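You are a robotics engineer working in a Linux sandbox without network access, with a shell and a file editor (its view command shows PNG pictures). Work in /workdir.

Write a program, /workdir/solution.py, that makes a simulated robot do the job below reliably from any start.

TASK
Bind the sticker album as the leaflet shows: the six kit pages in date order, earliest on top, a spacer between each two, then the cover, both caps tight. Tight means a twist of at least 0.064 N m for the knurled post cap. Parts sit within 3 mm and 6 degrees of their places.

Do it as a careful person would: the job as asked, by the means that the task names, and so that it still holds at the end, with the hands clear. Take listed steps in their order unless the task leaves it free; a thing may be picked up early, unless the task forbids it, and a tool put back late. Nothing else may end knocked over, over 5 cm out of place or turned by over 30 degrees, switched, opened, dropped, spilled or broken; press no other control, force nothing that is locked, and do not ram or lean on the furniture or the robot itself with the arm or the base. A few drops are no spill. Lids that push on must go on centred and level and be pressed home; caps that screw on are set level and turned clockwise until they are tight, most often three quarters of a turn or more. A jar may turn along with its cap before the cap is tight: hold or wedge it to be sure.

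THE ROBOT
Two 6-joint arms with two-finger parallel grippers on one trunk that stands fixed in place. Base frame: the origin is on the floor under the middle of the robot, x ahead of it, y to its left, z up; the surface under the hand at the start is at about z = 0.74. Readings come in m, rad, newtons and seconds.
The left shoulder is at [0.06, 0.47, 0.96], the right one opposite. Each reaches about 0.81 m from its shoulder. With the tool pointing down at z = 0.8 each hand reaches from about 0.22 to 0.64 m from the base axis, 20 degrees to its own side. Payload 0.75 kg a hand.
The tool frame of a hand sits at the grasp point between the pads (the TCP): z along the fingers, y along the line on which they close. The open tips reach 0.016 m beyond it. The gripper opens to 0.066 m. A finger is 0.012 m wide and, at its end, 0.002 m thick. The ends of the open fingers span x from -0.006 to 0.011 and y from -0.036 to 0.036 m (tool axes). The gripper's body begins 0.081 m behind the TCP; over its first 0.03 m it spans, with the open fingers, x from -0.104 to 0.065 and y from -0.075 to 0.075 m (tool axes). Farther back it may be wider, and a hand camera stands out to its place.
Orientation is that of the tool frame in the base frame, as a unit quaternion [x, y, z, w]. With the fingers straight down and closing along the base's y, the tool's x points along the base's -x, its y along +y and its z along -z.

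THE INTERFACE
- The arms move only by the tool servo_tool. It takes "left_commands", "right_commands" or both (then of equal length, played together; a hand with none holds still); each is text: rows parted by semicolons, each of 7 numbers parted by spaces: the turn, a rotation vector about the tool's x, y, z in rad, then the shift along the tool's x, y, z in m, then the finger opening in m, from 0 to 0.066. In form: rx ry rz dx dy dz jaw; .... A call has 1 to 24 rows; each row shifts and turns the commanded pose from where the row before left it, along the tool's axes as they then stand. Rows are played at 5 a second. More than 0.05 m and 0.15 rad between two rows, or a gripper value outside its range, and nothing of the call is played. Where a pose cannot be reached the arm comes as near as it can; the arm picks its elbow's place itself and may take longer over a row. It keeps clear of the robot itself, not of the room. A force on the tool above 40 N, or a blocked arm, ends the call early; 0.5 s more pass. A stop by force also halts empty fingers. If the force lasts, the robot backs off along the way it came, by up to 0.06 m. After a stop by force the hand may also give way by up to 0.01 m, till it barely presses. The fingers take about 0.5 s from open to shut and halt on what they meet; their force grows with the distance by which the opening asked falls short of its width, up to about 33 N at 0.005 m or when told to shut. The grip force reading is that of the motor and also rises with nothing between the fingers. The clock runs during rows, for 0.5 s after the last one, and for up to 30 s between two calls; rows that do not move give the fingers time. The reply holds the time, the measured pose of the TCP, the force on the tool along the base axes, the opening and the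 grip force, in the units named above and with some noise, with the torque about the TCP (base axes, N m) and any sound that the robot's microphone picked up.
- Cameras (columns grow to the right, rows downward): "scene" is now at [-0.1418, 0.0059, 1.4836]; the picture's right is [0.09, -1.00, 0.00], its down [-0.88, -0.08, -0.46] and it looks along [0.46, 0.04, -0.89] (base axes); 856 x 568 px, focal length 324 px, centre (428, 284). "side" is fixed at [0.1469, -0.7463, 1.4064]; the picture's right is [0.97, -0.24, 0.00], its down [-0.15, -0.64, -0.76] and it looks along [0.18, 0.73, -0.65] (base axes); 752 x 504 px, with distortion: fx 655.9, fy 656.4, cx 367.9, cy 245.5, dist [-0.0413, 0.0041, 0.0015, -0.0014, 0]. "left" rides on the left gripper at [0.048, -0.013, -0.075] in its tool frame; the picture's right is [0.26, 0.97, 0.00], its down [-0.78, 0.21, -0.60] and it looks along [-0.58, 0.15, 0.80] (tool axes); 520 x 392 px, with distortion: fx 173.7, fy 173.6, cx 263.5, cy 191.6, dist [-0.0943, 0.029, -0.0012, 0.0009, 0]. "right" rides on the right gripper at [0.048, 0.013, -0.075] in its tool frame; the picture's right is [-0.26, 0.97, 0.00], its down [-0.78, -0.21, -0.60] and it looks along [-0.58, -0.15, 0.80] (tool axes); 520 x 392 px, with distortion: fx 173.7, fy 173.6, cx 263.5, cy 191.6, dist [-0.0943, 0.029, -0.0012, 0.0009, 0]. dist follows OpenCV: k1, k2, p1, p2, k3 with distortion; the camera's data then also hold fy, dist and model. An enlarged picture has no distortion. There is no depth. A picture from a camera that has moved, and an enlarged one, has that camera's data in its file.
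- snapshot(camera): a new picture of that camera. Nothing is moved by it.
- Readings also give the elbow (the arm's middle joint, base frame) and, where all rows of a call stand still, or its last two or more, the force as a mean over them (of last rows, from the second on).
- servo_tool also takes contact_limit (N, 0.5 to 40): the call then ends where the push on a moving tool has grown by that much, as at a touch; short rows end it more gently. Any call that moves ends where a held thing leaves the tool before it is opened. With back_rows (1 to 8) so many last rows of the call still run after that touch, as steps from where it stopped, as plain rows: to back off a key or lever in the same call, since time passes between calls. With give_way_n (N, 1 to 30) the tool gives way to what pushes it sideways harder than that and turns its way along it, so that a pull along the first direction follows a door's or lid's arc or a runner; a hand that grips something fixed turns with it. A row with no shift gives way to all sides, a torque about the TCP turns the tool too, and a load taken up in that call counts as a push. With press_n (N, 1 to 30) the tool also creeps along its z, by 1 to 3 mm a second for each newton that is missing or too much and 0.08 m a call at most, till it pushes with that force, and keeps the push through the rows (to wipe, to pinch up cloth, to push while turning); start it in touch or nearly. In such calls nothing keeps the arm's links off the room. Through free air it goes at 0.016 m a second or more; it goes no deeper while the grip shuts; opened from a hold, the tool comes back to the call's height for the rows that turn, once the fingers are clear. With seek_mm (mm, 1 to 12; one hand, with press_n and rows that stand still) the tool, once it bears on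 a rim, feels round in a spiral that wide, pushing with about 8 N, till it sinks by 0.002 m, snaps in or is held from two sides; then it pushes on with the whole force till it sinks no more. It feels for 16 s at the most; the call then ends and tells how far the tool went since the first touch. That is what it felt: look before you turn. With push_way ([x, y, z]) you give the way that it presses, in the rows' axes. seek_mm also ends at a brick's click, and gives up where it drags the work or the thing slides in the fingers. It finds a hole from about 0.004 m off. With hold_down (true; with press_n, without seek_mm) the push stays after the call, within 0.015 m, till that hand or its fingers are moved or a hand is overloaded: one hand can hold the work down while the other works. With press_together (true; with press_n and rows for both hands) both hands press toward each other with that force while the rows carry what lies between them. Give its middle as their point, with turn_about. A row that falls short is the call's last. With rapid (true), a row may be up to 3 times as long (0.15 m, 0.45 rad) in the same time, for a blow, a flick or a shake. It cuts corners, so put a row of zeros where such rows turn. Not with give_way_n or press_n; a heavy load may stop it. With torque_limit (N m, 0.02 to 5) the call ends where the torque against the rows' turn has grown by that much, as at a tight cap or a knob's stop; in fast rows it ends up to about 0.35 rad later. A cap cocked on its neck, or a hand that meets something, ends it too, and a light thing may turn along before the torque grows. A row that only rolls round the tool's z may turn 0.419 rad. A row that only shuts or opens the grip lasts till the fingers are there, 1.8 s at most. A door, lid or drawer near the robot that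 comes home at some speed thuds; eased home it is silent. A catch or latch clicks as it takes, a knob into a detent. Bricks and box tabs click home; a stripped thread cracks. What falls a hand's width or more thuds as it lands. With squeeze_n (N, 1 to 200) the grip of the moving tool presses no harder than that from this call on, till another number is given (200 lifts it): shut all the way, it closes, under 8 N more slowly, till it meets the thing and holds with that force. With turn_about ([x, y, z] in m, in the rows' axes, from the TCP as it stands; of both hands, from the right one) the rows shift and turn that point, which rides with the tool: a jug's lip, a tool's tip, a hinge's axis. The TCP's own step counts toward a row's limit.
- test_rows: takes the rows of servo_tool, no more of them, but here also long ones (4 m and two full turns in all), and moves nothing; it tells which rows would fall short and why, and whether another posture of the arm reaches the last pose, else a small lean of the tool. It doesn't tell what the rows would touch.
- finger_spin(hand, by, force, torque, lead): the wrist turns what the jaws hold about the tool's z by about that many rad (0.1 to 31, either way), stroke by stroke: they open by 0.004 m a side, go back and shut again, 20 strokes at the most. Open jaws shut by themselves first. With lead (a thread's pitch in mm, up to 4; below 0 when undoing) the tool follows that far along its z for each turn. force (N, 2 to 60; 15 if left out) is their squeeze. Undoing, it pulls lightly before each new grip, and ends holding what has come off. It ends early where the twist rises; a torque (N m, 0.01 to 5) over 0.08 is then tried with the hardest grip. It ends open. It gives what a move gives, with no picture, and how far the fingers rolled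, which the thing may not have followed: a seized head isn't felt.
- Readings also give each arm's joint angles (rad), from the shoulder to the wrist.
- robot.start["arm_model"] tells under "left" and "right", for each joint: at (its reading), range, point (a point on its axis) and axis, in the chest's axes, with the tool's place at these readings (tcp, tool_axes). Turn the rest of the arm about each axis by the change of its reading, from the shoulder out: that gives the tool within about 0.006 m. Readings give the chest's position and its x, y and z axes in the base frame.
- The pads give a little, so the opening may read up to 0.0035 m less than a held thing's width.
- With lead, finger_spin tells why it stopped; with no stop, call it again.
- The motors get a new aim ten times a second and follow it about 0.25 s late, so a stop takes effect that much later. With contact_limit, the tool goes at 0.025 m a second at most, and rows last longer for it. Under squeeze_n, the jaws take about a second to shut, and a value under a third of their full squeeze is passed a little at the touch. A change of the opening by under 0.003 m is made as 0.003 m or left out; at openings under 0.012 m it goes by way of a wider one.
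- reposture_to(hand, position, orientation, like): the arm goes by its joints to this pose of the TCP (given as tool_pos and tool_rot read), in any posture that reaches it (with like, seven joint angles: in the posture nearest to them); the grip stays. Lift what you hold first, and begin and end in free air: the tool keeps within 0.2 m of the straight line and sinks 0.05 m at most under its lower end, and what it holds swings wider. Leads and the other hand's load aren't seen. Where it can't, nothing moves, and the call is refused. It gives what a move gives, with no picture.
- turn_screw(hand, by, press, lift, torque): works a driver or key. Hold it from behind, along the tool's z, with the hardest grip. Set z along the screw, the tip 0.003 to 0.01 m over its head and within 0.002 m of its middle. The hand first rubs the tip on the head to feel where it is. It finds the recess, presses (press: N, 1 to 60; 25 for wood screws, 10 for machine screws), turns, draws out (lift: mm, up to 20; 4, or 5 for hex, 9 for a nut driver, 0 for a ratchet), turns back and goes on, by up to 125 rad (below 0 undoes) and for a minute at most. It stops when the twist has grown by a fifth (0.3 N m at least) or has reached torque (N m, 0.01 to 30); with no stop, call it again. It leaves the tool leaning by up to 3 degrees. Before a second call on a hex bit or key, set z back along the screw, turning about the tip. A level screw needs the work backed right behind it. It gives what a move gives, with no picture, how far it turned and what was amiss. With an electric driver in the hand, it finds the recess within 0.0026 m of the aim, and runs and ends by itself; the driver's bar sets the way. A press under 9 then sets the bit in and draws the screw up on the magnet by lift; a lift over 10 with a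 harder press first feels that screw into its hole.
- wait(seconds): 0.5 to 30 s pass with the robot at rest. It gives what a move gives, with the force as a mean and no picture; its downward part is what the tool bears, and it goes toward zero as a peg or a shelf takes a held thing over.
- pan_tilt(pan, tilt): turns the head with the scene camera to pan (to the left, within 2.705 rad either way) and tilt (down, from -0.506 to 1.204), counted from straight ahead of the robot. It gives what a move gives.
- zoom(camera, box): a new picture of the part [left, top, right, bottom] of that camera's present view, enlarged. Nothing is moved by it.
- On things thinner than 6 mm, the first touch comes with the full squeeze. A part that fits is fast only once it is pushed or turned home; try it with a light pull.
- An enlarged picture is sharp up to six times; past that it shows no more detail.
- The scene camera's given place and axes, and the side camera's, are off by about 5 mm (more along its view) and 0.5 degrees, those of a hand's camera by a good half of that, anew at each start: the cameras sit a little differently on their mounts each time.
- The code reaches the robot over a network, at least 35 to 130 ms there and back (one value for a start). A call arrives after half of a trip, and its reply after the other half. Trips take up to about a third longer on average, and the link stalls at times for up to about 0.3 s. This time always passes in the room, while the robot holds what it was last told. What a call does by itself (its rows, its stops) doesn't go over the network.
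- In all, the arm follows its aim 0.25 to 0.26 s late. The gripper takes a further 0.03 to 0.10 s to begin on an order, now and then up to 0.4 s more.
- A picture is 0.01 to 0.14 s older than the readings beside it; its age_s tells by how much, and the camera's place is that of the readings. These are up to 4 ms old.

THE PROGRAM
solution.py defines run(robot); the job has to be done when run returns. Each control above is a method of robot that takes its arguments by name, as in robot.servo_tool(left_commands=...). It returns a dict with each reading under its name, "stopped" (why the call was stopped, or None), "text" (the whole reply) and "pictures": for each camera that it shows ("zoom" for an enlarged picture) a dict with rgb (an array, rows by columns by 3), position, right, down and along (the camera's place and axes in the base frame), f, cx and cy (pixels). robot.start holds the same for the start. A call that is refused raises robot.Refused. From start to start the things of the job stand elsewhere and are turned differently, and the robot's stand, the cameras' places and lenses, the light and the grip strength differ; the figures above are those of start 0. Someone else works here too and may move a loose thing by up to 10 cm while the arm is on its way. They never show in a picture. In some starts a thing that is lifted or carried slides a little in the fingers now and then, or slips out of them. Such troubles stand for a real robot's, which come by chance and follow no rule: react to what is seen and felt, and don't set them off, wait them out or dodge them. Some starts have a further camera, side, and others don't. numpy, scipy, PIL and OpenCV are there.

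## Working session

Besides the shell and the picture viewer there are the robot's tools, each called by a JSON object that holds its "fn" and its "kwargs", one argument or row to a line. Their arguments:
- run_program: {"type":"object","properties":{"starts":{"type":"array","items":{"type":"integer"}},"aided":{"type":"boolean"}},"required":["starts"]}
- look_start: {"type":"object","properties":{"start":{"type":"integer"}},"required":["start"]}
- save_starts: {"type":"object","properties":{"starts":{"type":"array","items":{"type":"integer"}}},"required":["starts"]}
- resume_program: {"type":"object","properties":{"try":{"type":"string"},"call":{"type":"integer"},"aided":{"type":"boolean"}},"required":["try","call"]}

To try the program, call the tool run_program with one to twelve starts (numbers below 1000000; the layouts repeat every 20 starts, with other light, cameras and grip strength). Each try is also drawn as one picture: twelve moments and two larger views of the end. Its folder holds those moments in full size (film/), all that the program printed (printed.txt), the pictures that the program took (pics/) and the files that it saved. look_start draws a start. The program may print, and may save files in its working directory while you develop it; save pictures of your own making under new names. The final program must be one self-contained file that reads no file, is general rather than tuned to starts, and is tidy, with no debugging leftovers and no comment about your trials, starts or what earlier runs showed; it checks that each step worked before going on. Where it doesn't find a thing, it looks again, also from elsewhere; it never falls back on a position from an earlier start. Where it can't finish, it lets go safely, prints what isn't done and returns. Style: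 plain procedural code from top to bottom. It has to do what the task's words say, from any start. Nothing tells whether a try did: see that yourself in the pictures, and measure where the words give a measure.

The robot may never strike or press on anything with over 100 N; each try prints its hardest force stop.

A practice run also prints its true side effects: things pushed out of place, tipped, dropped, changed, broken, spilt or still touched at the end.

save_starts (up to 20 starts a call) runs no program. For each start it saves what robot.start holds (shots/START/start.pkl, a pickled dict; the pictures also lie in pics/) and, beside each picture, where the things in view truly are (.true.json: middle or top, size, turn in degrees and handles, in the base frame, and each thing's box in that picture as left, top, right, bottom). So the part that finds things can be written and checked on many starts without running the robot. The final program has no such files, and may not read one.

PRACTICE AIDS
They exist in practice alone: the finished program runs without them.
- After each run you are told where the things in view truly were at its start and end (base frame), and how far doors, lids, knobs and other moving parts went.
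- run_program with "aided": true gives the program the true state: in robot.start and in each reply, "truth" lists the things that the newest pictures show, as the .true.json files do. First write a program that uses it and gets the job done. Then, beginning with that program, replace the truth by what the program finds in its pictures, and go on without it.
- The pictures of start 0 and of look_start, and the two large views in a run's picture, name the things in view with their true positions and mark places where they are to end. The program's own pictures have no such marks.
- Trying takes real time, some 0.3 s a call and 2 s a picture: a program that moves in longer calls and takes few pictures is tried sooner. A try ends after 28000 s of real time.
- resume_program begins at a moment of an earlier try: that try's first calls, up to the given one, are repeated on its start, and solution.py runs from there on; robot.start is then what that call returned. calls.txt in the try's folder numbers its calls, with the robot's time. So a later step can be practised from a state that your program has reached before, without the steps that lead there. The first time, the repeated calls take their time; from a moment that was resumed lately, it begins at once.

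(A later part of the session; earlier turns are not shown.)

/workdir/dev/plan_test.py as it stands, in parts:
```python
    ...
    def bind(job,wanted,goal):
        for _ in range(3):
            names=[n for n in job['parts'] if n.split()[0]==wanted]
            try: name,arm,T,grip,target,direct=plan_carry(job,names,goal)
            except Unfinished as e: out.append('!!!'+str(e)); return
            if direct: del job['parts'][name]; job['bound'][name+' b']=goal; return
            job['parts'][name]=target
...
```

```bash
cd /workdir; sed -i "s/job\['bound'\]\[name+' b'\]=goal/job['bound'][name if name in PAGES else name+' b']=goal/" dev/plan_test.py; (python3 dev/plan_test.py 1 6 9 16 19 0 2>&1 | cut -c1-900 > tmp/p1.txt &  python3 dev/plan_test.py 2 3 8 10 14 15 18 2>&1 | cut -c1-900 > tmp/p2.txt; wait); sleep 20; cat tmp/p1.txt tmp/p2.txt | sed 's/ yaws 0 0//g; s/ yaws -0 -0//g; s/  */ /g'
```

```text
1 [ 0.39 -0.07] 6.2s green L c17.1 x -70 p0 (([-0.137, 0.013, 0. ]), -80) | green R c3.9 x -70 p0 yaws -80 0 | s2 R c0.5 x 0 p9 | purple R c0.2 x -70 p9 | s3 R c0.5 x 0 p6 | orange R c0.5 x -70 p12 | s4 R c1.3 x 0 p3 | brown L c10.1 x -85 p18 (([0.129, 0.044, 0.008]), 0) | brown R c0.5 x -70 p12 | s0 L c8.0 x 0 p9 (([-0.1 , 0.12 , 0.008]), 0) | s0 R c0.5 x 0 p9 | blue R c0.2 x -70 p9 | s1 L c8.1 x 0 p9 (([-0.1 , 0.12 , 0.008]), 0) | s1 R c0.5 x 0 p9 | red R c5.6 x -100 p30 | cover R c0.3 x -65 p9 | cap 0 R c0.4 x 1 p9 yaws 90 45 | cap 1 R c0.2 x 1 p6 yaws 90 15
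6 [ 0.39 -0.07] 9.2s green L c17.1 x -70 p0 (([-0.137, 0.013, 0. ]), -80) | green R c3.9 x -70 p0 yaws -80 0 | s2 R c0.5 x 0 p9 | purple R c0.2 x -70 p9 | s3 R c0.5 x 0 p6 | orange R c0.4 x -70 p12 | s4 R c1.3 x 0 p3 | brown L c10.1 x -85 p18 (([0.129, 0.044, 0.008]), 0) | brown R c0.4 x -70 p12 | s0 L c8.0 x 0 p9 (([-0.1 , 0.12 , 0.008]), 0) | s0 R c0.5 x 0 p9 | blue R c0.2 x -70 p9 | s1 L c8.1 x 0 p9 (([-0.1 , 0.12 , 0.008]), 0) | s1 R c0.5 x 0 p9 | red R c5.5 x -100 p30 | cover R c0.3 x -65 p9 | cap 0 R c0.4 x 1 p9 yaws 90 45 | cap 1 R c0.2 x 1 p6 yaws 90 15
9 [ 0.39 -0.07] 5.3s green L c17.1 x -70 p0 (([-0.137, 0.013, 0. ]), -80) | green R c3.9 x -70 p0 yaws -80 0 | s2 R c0.5 x 0 p9 | purple R c0.2 x -70 p9 | s3 R c0.5 x 0 p6 | orange R c0.4 x -70 p12 | s4 R c1.3 x 0 p3 | brown L c10.1 x -85 p18 (([0.129, 0.044, 0.008]), 0) | brown R c0.4 x -70 p12 | s0 L c8.0 x 0 p9 (([-0.1 , 0.12 , 0.008]), 0) | s0 R c0.5 x 0 p9 | blue R c0.2 x -70 p9 | s1 L c8.1 x 0 p9 (([-0.1 , 0.12 , 0.008]), 0) | s1 R c0.5 x 0 p9 | red R c5.5 x -100 p30 | cover R c0.3 x -65 p9 | cap 0 R c0.4 x 1 p9 yaws 90 45 | cap 1 R c0.5 x 0 p3 yaws 0 15
16 [ 0.39 -0.07] 7.6s green L c17.1 x -70 p0 (([-0.137, 0.013, 0. ]), -80) | green R c3.9 x -70 p0 yaws -80 0 | s2 R c0.5 x 0 p9 | purple R c0.2 x -70 p9 | s3 R c0.5 x 0 p6 | orange R c0.5 x -70 p12 | s4 R c1.3 x 0 p3 | brown L c10.1 x -85 p18 (([0.129, 0.044, 0.008]), 0) | brown R c0.5 x -70 p12 | s0 L c8.0 x 0 p9 (([-0.1 , 0.12 , 0.008]), 0) | s0 R c0.5 x 0 p9 | blue R c0.2 x -70 p9 | s1 L c8.1 x 0 p9 (([-0.1 , 0.12 , 0.008]), 0) | s1 R c0.5 x 0 p9 | red R c5.6 x -100 p30 | cover R c0.3 x -65 p9 | cap 0 R c0.4 x 1 p9 yaws 90 45 | cap 1 R c0.2 x 1 p6 yaws 90 15
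19 [ 0.39 -0.07] 6.4s green L c17.1 x -70 p0 (([-0.137, 0.013, 0. ]), -80) | green R c3.9 x -70 p0 yaws -80 0 | s2 R c0.5 x 0 p9 | purple R c0.2 x -70 p9 | s3 R c0.5 x 0 p6 | orange R c0.5 x -70 p12 | s4 R c1.3 x 0 p3 | brown L c10.2 x -85 p18 (([0.129, 0.044, 0.008]), 0) | brown R c0.5 x -70 p12 | s0 L c8.0 x 0 p9 (([-0.1 , 0.12 , 0.008]), 0) | s0 R c0.5 x 0 p9 | blue R c0.2 x -70 p9 | s1 L c8.1 x 0 p9 (([-0.1 , 0.12 , 0.008]), 0) | s1 R c0.5 x 0 p9 | red R c5.5 x -100 p30 | cover R c0.3 x -65 p9 | cap 0 R c0.4 x 1 p9 yaws 90 45 | cap 1 R c0.2 x 1 p6 yaws 90 15
0 [ 0.39 -0.02] 6.3s green L c7.4 x -115 p24 | s3 R c2.0 x 0 p15 | purple R c0.3 x -70 p9 | s4 R c3.9 x 0 p9 | orange R c2.1 x -85 p24 | s2 R c4.5 x 0 p18 | brown L c9.5 x -70 p12 (([0.129, 0.044, 0.008]), 0) | brown R c2.1 x -85 p24 | s1 L c12.0 x 0 p9 (([-0.1 , 0.12 , 0.008]), 0) | s1 R c4.5 x 0 p18 | blue R c0.2 x -70 p9 | s0 L c12.1 x 0 p6 (([-0.1 , 0.12 , 0.008]), 0) | s0 R c4.5 x 0 p18 | red L c6.0 x -100 p30 | cover R c0.3 x -65 p9 | cap 0 R c1.0 x 2 p18 yaws 90 45 | cap 1 R c0.5 x 1 p12 yaws 90 45
2 [0.44 0.08] 7.8s green L c1.0 x -85 p18 | s2 L c8.9 x 0 p30 | purple R c5.7 x -100 p30 | s1 L c15.8 x 0 p6 (([-0.091, -0.1 , 0. ]), -20) | s1 L c4.5 x 0 p33 yaws -20 0 | orange L c1.0 x -85 p18 | s0 L c15.9 x 0 p3 (([-0.091, -0.1 , 0. ]), -20) | s0 L c4.5 x 0 p33 yaws -20 0 | brown L c1.1 x -85 p15 | s4 R c16.0 x 0 p9 (([-0.055, -0.17 , 0. ]), -20) | s4 L c4.4 x 0 p36 yaws -20 0 | blue R c7.4 x -115 p24 | s3 R c16.0 x 0 p9 (([-0.055, -0.17 , 0. ]), -20) | s3 L c4.4 x 0 p36 yaws -20 0 | red L c0.9 x -85 p18 | cover R c5.9 x -95 p33 | cap 1 L c2.2 x 2 p27 yaws -90 -45 | cap 0 L c3.4 x 3 p33 yaws 0 -45
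3 [0.39 0.08] 3.8s green L c0.3 x -70 p12 | s2 L c3.8 x 0 p18 | purple R c2.9 x -85 p27 | s1 L c6.4 x 0 p15 | orange L c0.4 x -70 p12 | s0 L c11.5 x 0 p0 (([-0.1 , 0.12 , 0.008]), 0) | s0 L c3.8 x 0 p18 | brown L c0.3 x -70 p9 | s4 R c13.4 x 0 p9 (([-0.055, -0.12 , 0. ]), 0) | s4 L c1.9 x 0 p24 | blue R c3.7 x -100 p18 | s3 R c13.5 x 0 p9 (([-0.055, -0.12 , 0. ]), 0) | s3 L c1.9 x 0 p24 | red L c0.3 x -70 p12 | cover R c3.2 x -80 p27 | cap 1 L c0.9 x 2 p18 yaws -90 -45 | cap 0 L c2.2 x 2 p21 yaws -90 -45
8 [ 0.44 -0.02] 10.0s green L c12.0 x -70 p9 (([-0.057, 0.05 , 0. ]), 0) | green R c0.6 x -70 p15 | s3 R c5.8 x 0 p21 | purple R c0.4 x -70 p15 | s2 R c5.8 x 0 p33 | orange R c4.3 x -100 p30 | s4 R c13.2 x 0 p6 (([-0.1 , -0.21 , 0.008]), 0) | s4 R c5.9 x 0 p21 | brown L c12.0 x -70 p9 (([-0.057, 0.05 , 0. ]), 0) | brown R c0.6 x -70 p15 | s0 L c13.2 x 0 p6 (([-0.1 , 0.12 , 0.008]), 0) | s0 R c5.8 x 0 p33 | blue R c0.3 x -70 p15 | s1 L c13.3 x 0 p9 (([-0.1 , 0.12 , 0.008]), 0) | s1 R c5.8 x 0 p33 | red L c11.3 x -115 p39 | cover R c0.5 x -65 p15 | cap 0 R c2.5 x 2 p27 yaws 15 45 | cap 1 R c1.6 x 2 p21 yaws 15 30
10 [ 0.44 -0.07] 7.1s green L c11.9 x -70 p9 (([-0.057, 0.03 , 0. ]), 0) | green R c0.4 x -70 p9 | s2 R c1.0 x 0 p21 | purple R c0.2 x -70 p9 | s3 R c2.7 x 0 p15 | orange R c1.2 x -85 p21 | s4 R c4.5 x 0 p12 | brown L c11.8 x -70 p9 (([-0.057, 0.03 , 0. ]), 0) | brown R c0.4 x -70 p9 | s0 L c8.5 x 0 p9 (([-0.1 , 0.12 , 0.008]), 0) | s0 R c1.0 x 0 p21 | blue R c0.1 x -70 p9 | s1 L c8.5 x 0 p9 (([-0.1 , 0.12 , 0.008]), 0) | s1 R c1.0 x 0 p21 | red R c9.7 x -115 p36 | cover R c0.2 x -65 p9 | cap 0 R c1.3 x 2 p21 yaws 90 30 | cap 1 R c0.7 x 1 p15 yaws 15 30
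14 [0.44 0.03] 7.0s green L c4.3 x -100 p21 | s3 R c12.6 x -3 p36 | purple R c1.7 x -85 p24 | s1 L c18.2 x 0 p9 (([-0.063, 0.05 , 0. ]), 20) | s1 R c6.7 x 0 p39 yaws 20 0 | orange L c3.5 x -85 p30 | s0 L c18.2 x 0 p6 (([-0.063, 0.05 , 0. ]), 20) | s0 R c6.6 x 0 p39 yaws 20 0 | brown L c5.5 x -100 p18 | s2 L c18.2 x 0 p9 (([-0.063, 0.05 , 0. ]), 20) | s2 R c6.6 x 0 p39 yaws 20 0 | blue R c2.2 x -100 p18 | s4 R c18.3 x 0 p9 (([-0.103, -0.02 , 0. ]), 0) | s4 R c6.9 x 0 p39 | red L c3.6 x -100 p27 | cover R c2.0 x -80 p24 | cap 1 L c3.7 x 3 p36 yaws -15 -45 | cap 0 R c2.7 x 3 p30 yaws 90 45
15 [ 0.49 -0.07] 10.2s green L c12.0 x -70 p9 (([-0.073, 0.05 , 0. ]), 0) | green R c0.6 x -70 p15 | s2 R c3.1 x 0 p33 | purple R c0.3 x -70 p15 | s3 R c8.7 x 0 p24 | orange R c3.1 x -85 p30 | s0 L c10.4 x 0 p9 (([-0.1 , 0.12 , 0.008]), 0) | s0 R c3.1 x 0 p33 | brown L c11.9 x -70 p9 (([-0.073, 0.05 , 0. ]), 0) | brown R c0.6 x -70 p15 | s1 L c10.5 x 0 p9 (([-0.1 , 0.12 , 0.008]), 0) | s1 R c3.1 x 0 p33 | blue R c0.3 x -70 p15 | s4 R c14.0 x 0 p6 (([-0.095, 0.05 , 0. ]), 90) | s4 R c2.8 x 0 p30 yaws 90 0 | red L c13.2 x -85 p21 (([-0.057, 0.04 , 0. ]), 0) | red R c0.6 x -70 p15 | cover R c0.5 x -65 p18 | cap 0 R c2.9 x 3 p30 yaws 0 30 | cap 1 R c2.2 x 2 p24 yaws 90 30
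18 [0.49 0.08] 17.7s green L c3.0 x -100 p21 | s4 R c22.3 x 0 p9 (([-0.055, -0.12 , 0. ]), 0) | s4 L c11.0 x -3 p45 | purple R c11.9 x -115 p39 | s3 R c22.1 x 0 p9 (([-0.055, -0.12 , 0. ]), 0) | s3 L c10.7 x -3 p45 | orange L c2.5 x -85 p27 | s1 L c22.1 x 0 p9 (([-0.135, -0.09 , 0. ]), 0) | s1 L c10.7 x -3 p45 | brown L c3.7 x -100 p18 | s0 L c22.0 x 0 p6 (([-0.135, -0.09 , 0. ]), 0) | s0 L c10.7 x -3 p45 | blue R c14.1 x -70 p9 (([-0.045, -0.13 , 0. ]), 0) | blue L c2.8 x -85 p27 | s2 L c22.1 x 0 p9 (([-0.135, -0.09 , 0. ]), 0) | s2 L c10.6 x -3 p45 | red L c2.7 x -100 p24 | cover R c9.8 x -110 p39 | cap 1 L c4.3 x 3 p39 yaws 0 -30 | cap 0 L c6.2 x 4 p42 yaws 15 -45
```

```bash
cd /workdir && wc -l dev/*.py solution.py
```

```text
    96 dev/a_geom.py
    16 dev/an1.py
    16 dev/an10.py
    18 dev/an11.py
     9 dev/an12.py
    20 dev/an13.py
    27 dev/an14.py
    17 dev/an15.py
    15 dev/an16.py
    58 dev/an2.py
    27 dev/an3.py
    41 dev/an4.py
    26 dev/an5.py
    12 dev/an6.py
    22 dev/an7.py
    31 dev/an8.py
    14 dev/an9.py
   250 dev/b_vis.py
   203 dev/c_arm.py
    15 dev/cap_plan_test.py
   231 dev/d_look.py
   120 dev/e_hand.py
    33 dev/exp1.py
    69 dev/exp10.py
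    72 dev/exp11.py
    70 dev/exp12.py
    30 dev/exp2.py
    27 dev/exp3.py
    16 dev/exp4.py
    88 dev/exp5.py
    38 dev/exp6.py
    37 dev/exp7.py
    48 dev/exp8.py
    50 dev/exp9.py
   118 dev/f_plan.py
    56 dev/fit0.py
   255 dev/g_stack.py
   119 dev/h_caps.py
    25 dev/kin.py
    43 dev/logwrap.py
    63 dev/main.py
    15 dev/o1.py
    35 dev/o2.py
     5 dev/pic.py
    22 dev/plan_test.py
    18 dev/relook.py
    55 dev/replay.py
    20 dev/state.py
     7 dev/tr.py
    41 dev/util.py
  1498 solution.py
  4257 total
```

```bash
cd /workdir && cat dev/a_geom.py dev/b_vis.py
```

```text
"""Bind the sticker album: pages and spacers onto the posts, then the cover, then both caps.

Poses are 4 x 4 matrices in the base frame, lengths are in metres. The frame of a flat part
lies on its underside, midway between its two holes, with x toward the hinge end.
"""
import cv2
import numpy as np
from scipy.ndimage import gaussian_filter1d
from scipy.optimize import linear_sum_assignment
from scipy.spatial.transform import Rotation

MM = 0.001
DEG = np.pi / 180

# The kit: each page's date (month, day), colour and the place of its index tab.
PAGES = {
    "red": ((8, 29), (190, 55, 52), 23.3 * MM),
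    "blue": ((9, 5), (50, 92, 185), 14.0 * MM),
    "brown": ((9, 26), (115, 75, 45), 4.6 * MM),
    "orange": ((10, 17), (230, 128, 42), -4.6 * MM),
    "purple": ((10, 24), (122, 72, 165), -14.0 * MM),
    "green": ((12, 5), (72, 150, 70), -23.3 * MM),
}
WHITE, BLACK, MAT, WOOD, YELLOW = (230, 226, 220), (60, 58, 60), (68, 86, 114), (195, 165, 115), (235, 190, 50)
PANELS = [(-41.0, -16.8, -23.9, 23.9), (-76.2, -46.7, -22.2, 22.2),
          (-110.15, -80.7, -22.2, 22.2), (-144.25, -114.9, -22.2, 22.2)]
COVER_LABEL = (-50.1, -23.85, -23.05, 23.05)
FLOWERS = [(-70.5, 14.5, 9.0, 4.0), (-87.5, -12.5, 13.0, 6.5), (-122.5, 8.0, 19.5, 9.5)]
STOPS = [(-161, -137, 29.5, 35.9), (-161, -137, -35.9, -29.5), (-21, 3, 29.5, 35.9), (-21, 3, -35.9, -29.5),
         (-177.3, -169.6, -20, 20), (11.4, 18.4, -20, 20)]
MAT_Z = 0.749                    # top of the board
MAT_HALF = (0.160, 0.360)
JIG_ON_MAT = (0.129, -0.044)     # where the stops put the middle between the posts
HOLE_Y = 19 * MM
POST_TOP = 40 * MM               # above the board
RISER = 8 * MM
CAP_RADIUS, CAP_HEIGHT = 8 * MM, 13.5 * MM


# ---------------------------------------------------------------- poses

def rot(vector):
    return Rotation.from_rotvec(vector).as_matrix()


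def rotvec(matrix):
    return Rotation.from_matrix(matrix[:3, :3]).as_rotvec()


def pose(position=(0, 0, 0), turn=(0, 0, 0)):
    T = np.eye(4)
    T[:3, :3] = rot(turn) if np.ndim(turn) == 1 else turn
    T[:3, 3] = position
    return T


def flat(x, y, z, yaw=0.0):
    return pose((x, y, z), (0, 0, yaw))


def inv(T):
    return pose(-T[:3, :3].T @ T[:3, 3], T[:3, :3].T)


def apply(T, points):
    return np.asarray(points, float) @ T[:3, :3].T + T[:3, 3]


def yaw_of(T):
    return np.arctan2(T[1, 0], T[0, 0])


def tilt_of(T):
    return np.arccos(np.clip(T[2, 2], -1, 1))


def gap(A, B):
    """Shift and turn, along the base axes, that take pose B to pose A."""
    return np.r_[A[:3, 3] - B[:3, 3], rotvec(A[:3, :3] @ B[:3, :3].T)]


def nudged(T, step):
    return pose(T[:3, 3] + step[:3], rot(step[3:]) @ T[:3, :3])


def wrap(angle):
    return (angle + np.pi) % (2 * np.pi) - np.pi


class Unfinished(Exception):
    """The job can't be carried on."""


class Setback(Exception):
    """A step went wrong and has to be tried again."""


# ---------------------------------------------------------------- what the parts look like
# An edge is a row of: middle (3), half its length (3), the way across it (3), its sort.
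# Brightness falls along the way across a white or wooden edge; a grid line is a bright ridge.

WHITE_EDGE, WOOD_EDGE, GRID_LINE, ANY_EDGE = range(4)


def box_edges(box, z, sort, corner=0.0, piece=11.0):
    x0, x1, y0, y1 = box
    rows = []
    for axis, low, high, sides in ((0, x0, x1, (y0, y1)), (1, y0, y1, (x0, x1))):
        ends = np.linspace(low + corner, high - corner, max(1, round((high - low) / piece)) + 1)
        for a, b in zip(ends, ends[1:]):
            for side, way in zip(sides, (-1, 1)):
                row = np.zeros(10)
                row[[axis, 1 - axis, 2, 3 + axis]] = np.array([(a + b) / 2, side, z, 0.45 * (b - a)]) * MM
                row[7 - axis], row[9] = way, sort
                rows.append(row)
    return np.array(rows)


def ring_edges(y, z, radius, sort, angles):
    return np.array([np.r_[np.array([radius * c, y + radius * s, z, -0.7 * s, 0.7 * c, 0]) * MM, -c, -s, 0, sort]
                     for c, s in zip(np.cos(np.radians(angles)), np.sin(np.radians(angles)))])


def hole_edges(z, sort, angles=range(0, 360, 45)):
    return np.vstack([ring_edges(y / MM, z, 2.97, sort, angles) for y in (-HOLE_Y, HOLE_Y)])


def shaded_spacer_edges():
    """A spacer in the hand's shadow, seen from its -x side: top, near lower edge, and the holes' far lower rims."""
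    lower = box_edges((-10, 10, -28, 28), 0, ANY_EDGE, 0.5, 8.0)
    return np.vstack([box_edges((-10, 10, -28, 28), 3, ANY_EDGE, 0.5, 8.0), lower[lower[:, 6] < 0],
                      hole_edges(3, ANY_EDGE, range(0, 360, 30)), hole_edges(0, ANY_EDGE, (-25, 0, 25))])


def cap_edges():
    """A cap seen from its -x side: the upper rim and the near part of the lower rim."""
    return np.vstack([ring_edges(0, 12, 7.95, ANY_EDGE, range(0, 360, 15)), ring_edges(0, 0, 7.95, ANY_EDGE, range(120, 241, 10))])


def grid_edges():
    along_y = [[x, y, 0, 0, 0.0075, 0, 1, 0, 0, GRID_LINE]
               for x in np.linspace(-0.14, 0.14, 15) for y in np.linspace(-0.33, 0.33, 34)]
    along_x = [[x, y, 0, 0.0075, 0, 0, 0, 1, 0, GRID_LINE]
               for x in np.linspace(-0.13, 0.13, 14) for y in np.linspace(-0.34, 0.34, 35)]
    return np.array(along_y + along_x)


def moved_edges(T, edges):
    R = T[:3, :3].T
    return np.hstack([apply(T, edges[:, :3]), edges[:, 3:6] @ R, edges[:, 6:9] @ R, edges[:, 9:]])


EDGES = {
    "page": np.vstack([box_edges(panel, 4, WHITE_EDGE, 2.0) for panel in PANELS]),
    "cover": box_edges(COVER_LABEL, 3, WHITE_EDGE, 3.0, 5.0),
    "spacer": np.vstack([box_edges((-10, 10, -28, 28), 3, WHITE_EDGE, 0.5, 6.0), hole_edges(3, WHITE_EDGE)]),
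    "shaded spacer": shaded_spacer_edges(),
    "cap": cap_edges(),
    "stops": np.vstack([box_edges(stop, 2.5, WOOD_EDGE, 0.5, 12.0) for stop in STOPS]),
    "grid": grid_edges(),
}
OUTLINE = {"page": (-167, 11, -28, 28, 4), "cover": (-155, 11, -29, 29, 3), "spacer": (-10, 10, -28, 28, 3),
           "back": (-169, 11, -29, 29, 3), "cap": (-8, 8, -8, 8, 14)}


def kind_of(name):
    return "page" if name in PAGES else name.split()[0]


def inside(box, x, y, margin=0.0):
    return (x > box[0] - margin) & (x < box[1] + margin) & (y > box[2] - margin) & (y < box[3] + margin)


def paint(name, x, y):
    """Colour of a part's top at places x, y (mm, its own frame); NaN where the part isn't."""
    kind = kind_of(name)
    colour = np.full(x.shape + (3,), np.nan, np.float32)
    if kind == "page":
        tab = PAGES[name][2] / MM
        colour[inside((-154, 11, -28, 28), x, y) | inside((-167, -153, tab - 4.5, tab + 4.5), x, y)] = PAGES[name][1]
        for panel in PANELS:
            colour[inside(panel, x, y)] = WHITE
    elif kind == "cover":
        colour[inside(OUTLINE[kind], x, y)] = BLACK
        colour[inside(COVER_LABEL, x, y)] = WHITE
        for cx, cy, outer, inner in FLOWERS:
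            radius = np.hypot(x - cx, y - cy)
            colour[(radius < outer) & (radius > inner)] = YELLOW
    elif kind == "spacer":
        colour[inside(OUTLINE[kind], x, y)] = WHITE
        colour[np.hypot(x, abs(y) - HOLE_Y / MM) < 3] = BLACK
    elif kind == "back":
        colour[inside(OUTLINE[kind], x, y)] = BLACK
        for stop in STOPS:
            colour[inside(stop, x, y)] = WOOD
    return colour


# ---------------------------------------------------------------- pictures

def view_of(picture):
    axes = np.array([picture["right"], picture["down"], picture["along"]], float).T
    u, _, vt = np.linalg.svd(axes)
    return {"rgb": picture["rgb"].astype(np.float32), "read": pose(picture["position"], u @ vt),
            "f": np.array([picture["f"], picture.get("fy", picture["f"])]),
            "c": np.array([picture["cx"], picture["cy"]]) - 0.5, "dist": picture.get("dist")}


def project(view, points):
    """Pixels of points given in the camera's frame; far outside the picture if behind it."""
    depth = np.maximum(points[..., 2], 1e-4)
    x, y = np.clip(points[..., 0] / depth, -9, 9), np.clip(points[..., 1] / depth, -9, 9)
    if view["dist"] is not None:
        k1, k2, p1, p2, k3 = view["dist"]
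        r = x * x + y * y
        g = 1 + r * (k1 + r * (k2 + r * k3))
        x, y = x * g + 2 * p1 * x * y + p2 * (r + 2 * x * x), y * g + p1 * (r + 2 * y * y) + 2 * p2 * x * y
    return np.stack([x, y], -1) * view["f"] + view["c"]


def in_picture(view, pixels, margin=1):
    height, width = view["rgb"].shape[:2]
    return inside((margin, width - 1 - margin, margin, height - 1 - margin), pixels[..., 0], pixels[..., 1])


def sample(image, pixels):
    table = np.clip(pixels, -1e4, 1e4).astype(np.float32).reshape(len(pixels), -1, 2)
    values = cv2.remap(image, table, None, cv2.INTER_LINEAR)
    return values.reshape(pixels.shape[:-1] + image.shape[2:])


def hidden(points, eye, blockers):
    """Which points the eye can't see because the top of one of the (kind, pose) blockers is in the way."""
    result = np.zeros(len(points), bool)
    for kind, T in blockers:
        local, origin = apply(inv(T), points) / MM, apply(inv(T), eye) / MM
        for z in (0, OUTLINE[kind][4]):
            share = (z - origin[2]) / np.minimum(local[:, 2] - origin[2], -1e-6)
            hit = origin + (local - origin) * share[:, None]
            result |= (local[:, 2] < OUTLINE[kind][4] - 1) & (share > 0) & inside(OUTLINE[kind], hit[:, 0], hit[:, 1], 2.0)
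    return result


def measure_edges(view, edges, reach):
    """Look for each edge (camera frame) within reach of where it is expected.

    Gives which edges were in view, which were found, their pixels, their normals and a sigma.
    """
    middle, half, across, sort = edges[:, :3], edges[:, 3:6], edges[:, 6:9], edges[:, 9]
    centre = project(view, middle)
    along = (project(view, middle + half) - project(view, middle - half)) / 2
    normal = along[:, ::-1] * [1, -1] / np.maximum(np.linalg.norm(along, axis=1), 1e-9)[:, None]
    scale = ((project(view, middle + across * MM) - centre) * normal).sum(1)
    normal, scale = normal * np.sign(scale)[:, None], abs(scale)
    grid = sort == GRID_LINE
    span = np.maximum(reach / MM * scale, 2.0)
    step = np.maximum(np.maximum(span / 13, 0.5), grid * 0.25 * scale)
    shown = in_picture(view, centre + along, 3) & in_picture(view, centre - along, 3) & (scale > np.where(grid, 0.45, 0.2))
    found, pixels = shown.copy(), centre.copy()
    if shown.any():
        ticks = np.arange(-20, 21)
        offsets = step[shown, None] * ticks
        patch = sample(view["rgb"], centre[shown, None, None] + normal[shown, None, None] * offsets[..., None, None]
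                       + along[shown, None, None] * np.linspace(-1, 1, 12)[:, None])
        level = np.choose(sort[shown, None, None].astype(int), [patch.min(3), patch[..., 0], patch.mean(3), 0]).mean(2) + 8
        change = np.linalg.norm(gaussian_filter1d(patch.mean(2), 1.4, axis=1, order=1, mode="nearest"), axis=2)
        fall = -gaussian_filter1d((level / 255) ** 1.8, 1.4, axis=1, order=1, mode="nearest")
        ridge = gaussian_filter1d(np.log(level), 1.2, axis=1) - gaussian_filter1d(np.log(level), 3.5, axis=1)
        matlike = ((patch[..., 2] > patch[..., 0] + 6) & (patch[..., 2] < 2.6 * patch[..., 0] + 10)).mean(2) > 0.9
        ridge[cv2.erode(matlike.astype(np.uint8), np.ones((1, 13))) == 0] = -1
        response = np.choose(sort[shown, None].astype(int), [fall, fall, ridge, change])
        peak = np.where(abs(offsets) <= span[shown, None], response, -1e9).argmax(1).clip(5, 35)
        rows = np.arange(len(peak))
        a, b, c = (response[rows, peak + k] for k in (-1, 0, 1))
        pixels[shown] += normal[shown] * (step[shown] * (peak - 20 + 0.5 * (a - c) / np.minimum(a - 2 * b + c, -1e-9)))[:, None]
        before, after = level[rows, peak - 4], level[rows, peak + 4]
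        falls = (before > 1.25 * after) & (before - after > 18)
        stands_out = (b > 0.004) & (np.minimum(a, c) > -1) & (abs(np.log(before / after)) < 0.12)
        clear = np.choose(sort[shown].astype(int), [falls, falls, stands_out, b > 2.0])
        found[shown] = clear & (b >= a) & (b >= c)
        shown[shown] = found[shown] | np.where(grid[shown], matlike[:, 14:27].all(1), (level.max(1) > 45) | (sort[shown] == ANY_EDGE))
    sigma = np.where(grid, np.hypot(0.35, 0.35 * scale), np.hypot(0.2, 0.1 * scale))
    return shown, found, pixels, normal, sigma, scale


def fit_edges(views, edges, T, spread, reaches, prior=None):
    """Refine T, the pose of a set of edges in the camera's frame.

    The pose is varied along its own axes, about its own origin; spread is the sigma of the prior
    pose in these six, or their covariance. Gives the pose, its covariance, and which edges were in view and which fitted.
    """
    prior = T if prior is None else prior
    stiffness = np.linalg.inv(spread) if np.ndim(spread) == 2 else np.diag(1 / np.asarray(spread) ** 2)
    for reach in reaches:
        seen = [measure_edges(view, moved_edges(T, edges), reach) for view in views]
        for narrowing in (1.0, 0.6, 0.35, 0.2, 0.2):
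            H, g = stiffness.copy(), np.zeros(6)
            off = inv(T) @ prior
            g += stiffness @ np.r_[off[:3, 3], rotvec(off)]
            fitted = np.zeros(len(edges), bool)
            for view, (_, found, pixels, normal, sigma, scale) in zip(views, seen):
                points = edges[found, :3]
                base = project(view, apply(T, points))
                miss = ((pixels[found] - base) * normal[found]).sum(1)
                shifts = [np.broadcast_to(e, points.shape) for e in np.eye(3)] + [np.cross(e, points) for e in np.eye(3)]
                J = np.stack([((project(view, apply(T, points + 1e-5 * s)) - base) * normal[found]).sum(1) / 1e-5
                              for s in shifts], 1)
                width = np.maximum(2 * sigma[found], narrowing * 0.5 * reach / MM * scale[found])
                weight = 1 / (1 + (miss / width) ** 2) ** 2 / sigma[found] ** 2
                H += J.T @ (J * weight[:, None])
                g += J.T @ (weight * miss)
                fitted[np.flatnonzero(found)[abs(miss) < 2.5 * sigma[found]]] = True
            step = np.linalg.solve(H, g)
            T = T @ pose(step[:3], step[3:])
    return T, np.linalg.inv(H), np.any([s[0] for s in seen], 0), fitted


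def colour_features(rgb):
    """Whiteness, red against green and yellow against blue."""
    r, g, b = np.moveaxis(rgb, -1, 0)
    return np.stack([rgb.min(-1), r - g, (r + g) / 2 - b], -1)


def search_colours(view, points, colours, T, spread, rounds=14):
    """Rough pose of coloured points in the camera's frame, by a random search that narrows round T."""
    image = cv2.GaussianBlur(view["rgb"], (0, 0), 1.5)
    image = np.dstack([colour_features(image), image.max(2)]).astype(np.float32)
    dark = 0.22 * np.percentile(image[..., 3], 90)
    wanted = colour_features(colours)
    chance = np.random.default_rng(0)
    mean, cover = np.zeros(6), np.diag(np.asarray(spread) ** 2)
    for number in range(rounds):
        steps = chance.multivariate_normal(mean, cover, 900 if number == 0 else 250)
        moved = points @ np.swapaxes(rot(steps[:, 3:]), 1, 2) + steps[:, None, :3]
        pixels = project(view, apply(T, moved))
        values = sample(image, pixels)
        weight = (in_picture(view, pixels) & (values[..., 3] > dark))[..., None].astype(np.float32)
        count = weight.sum(1, keepdims=True) + 1e-6
        a = (values[..., :3] - (values[..., :3] * weight).sum(1, keepdims=True) / count) * weight
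        b = (wanted - (wanted * weight).sum(1, keepdims=True) / count) * weight
        score = (a * b).sum((1, 2)) / np.sqrt((a * a).sum((1, 2)) * (b * b).sum((1, 2)) + 1e-6)
        score -= 0.003 * ((steps / spread) ** 2).sum(1)
        best = steps[np.argsort(-score)[:30]]
        mean, cover = best.mean(0), 1.5 * np.cov(best.T) + 0.1 * cover
    return T @ pose(mean[:3], mean[3:]), score.max()
```

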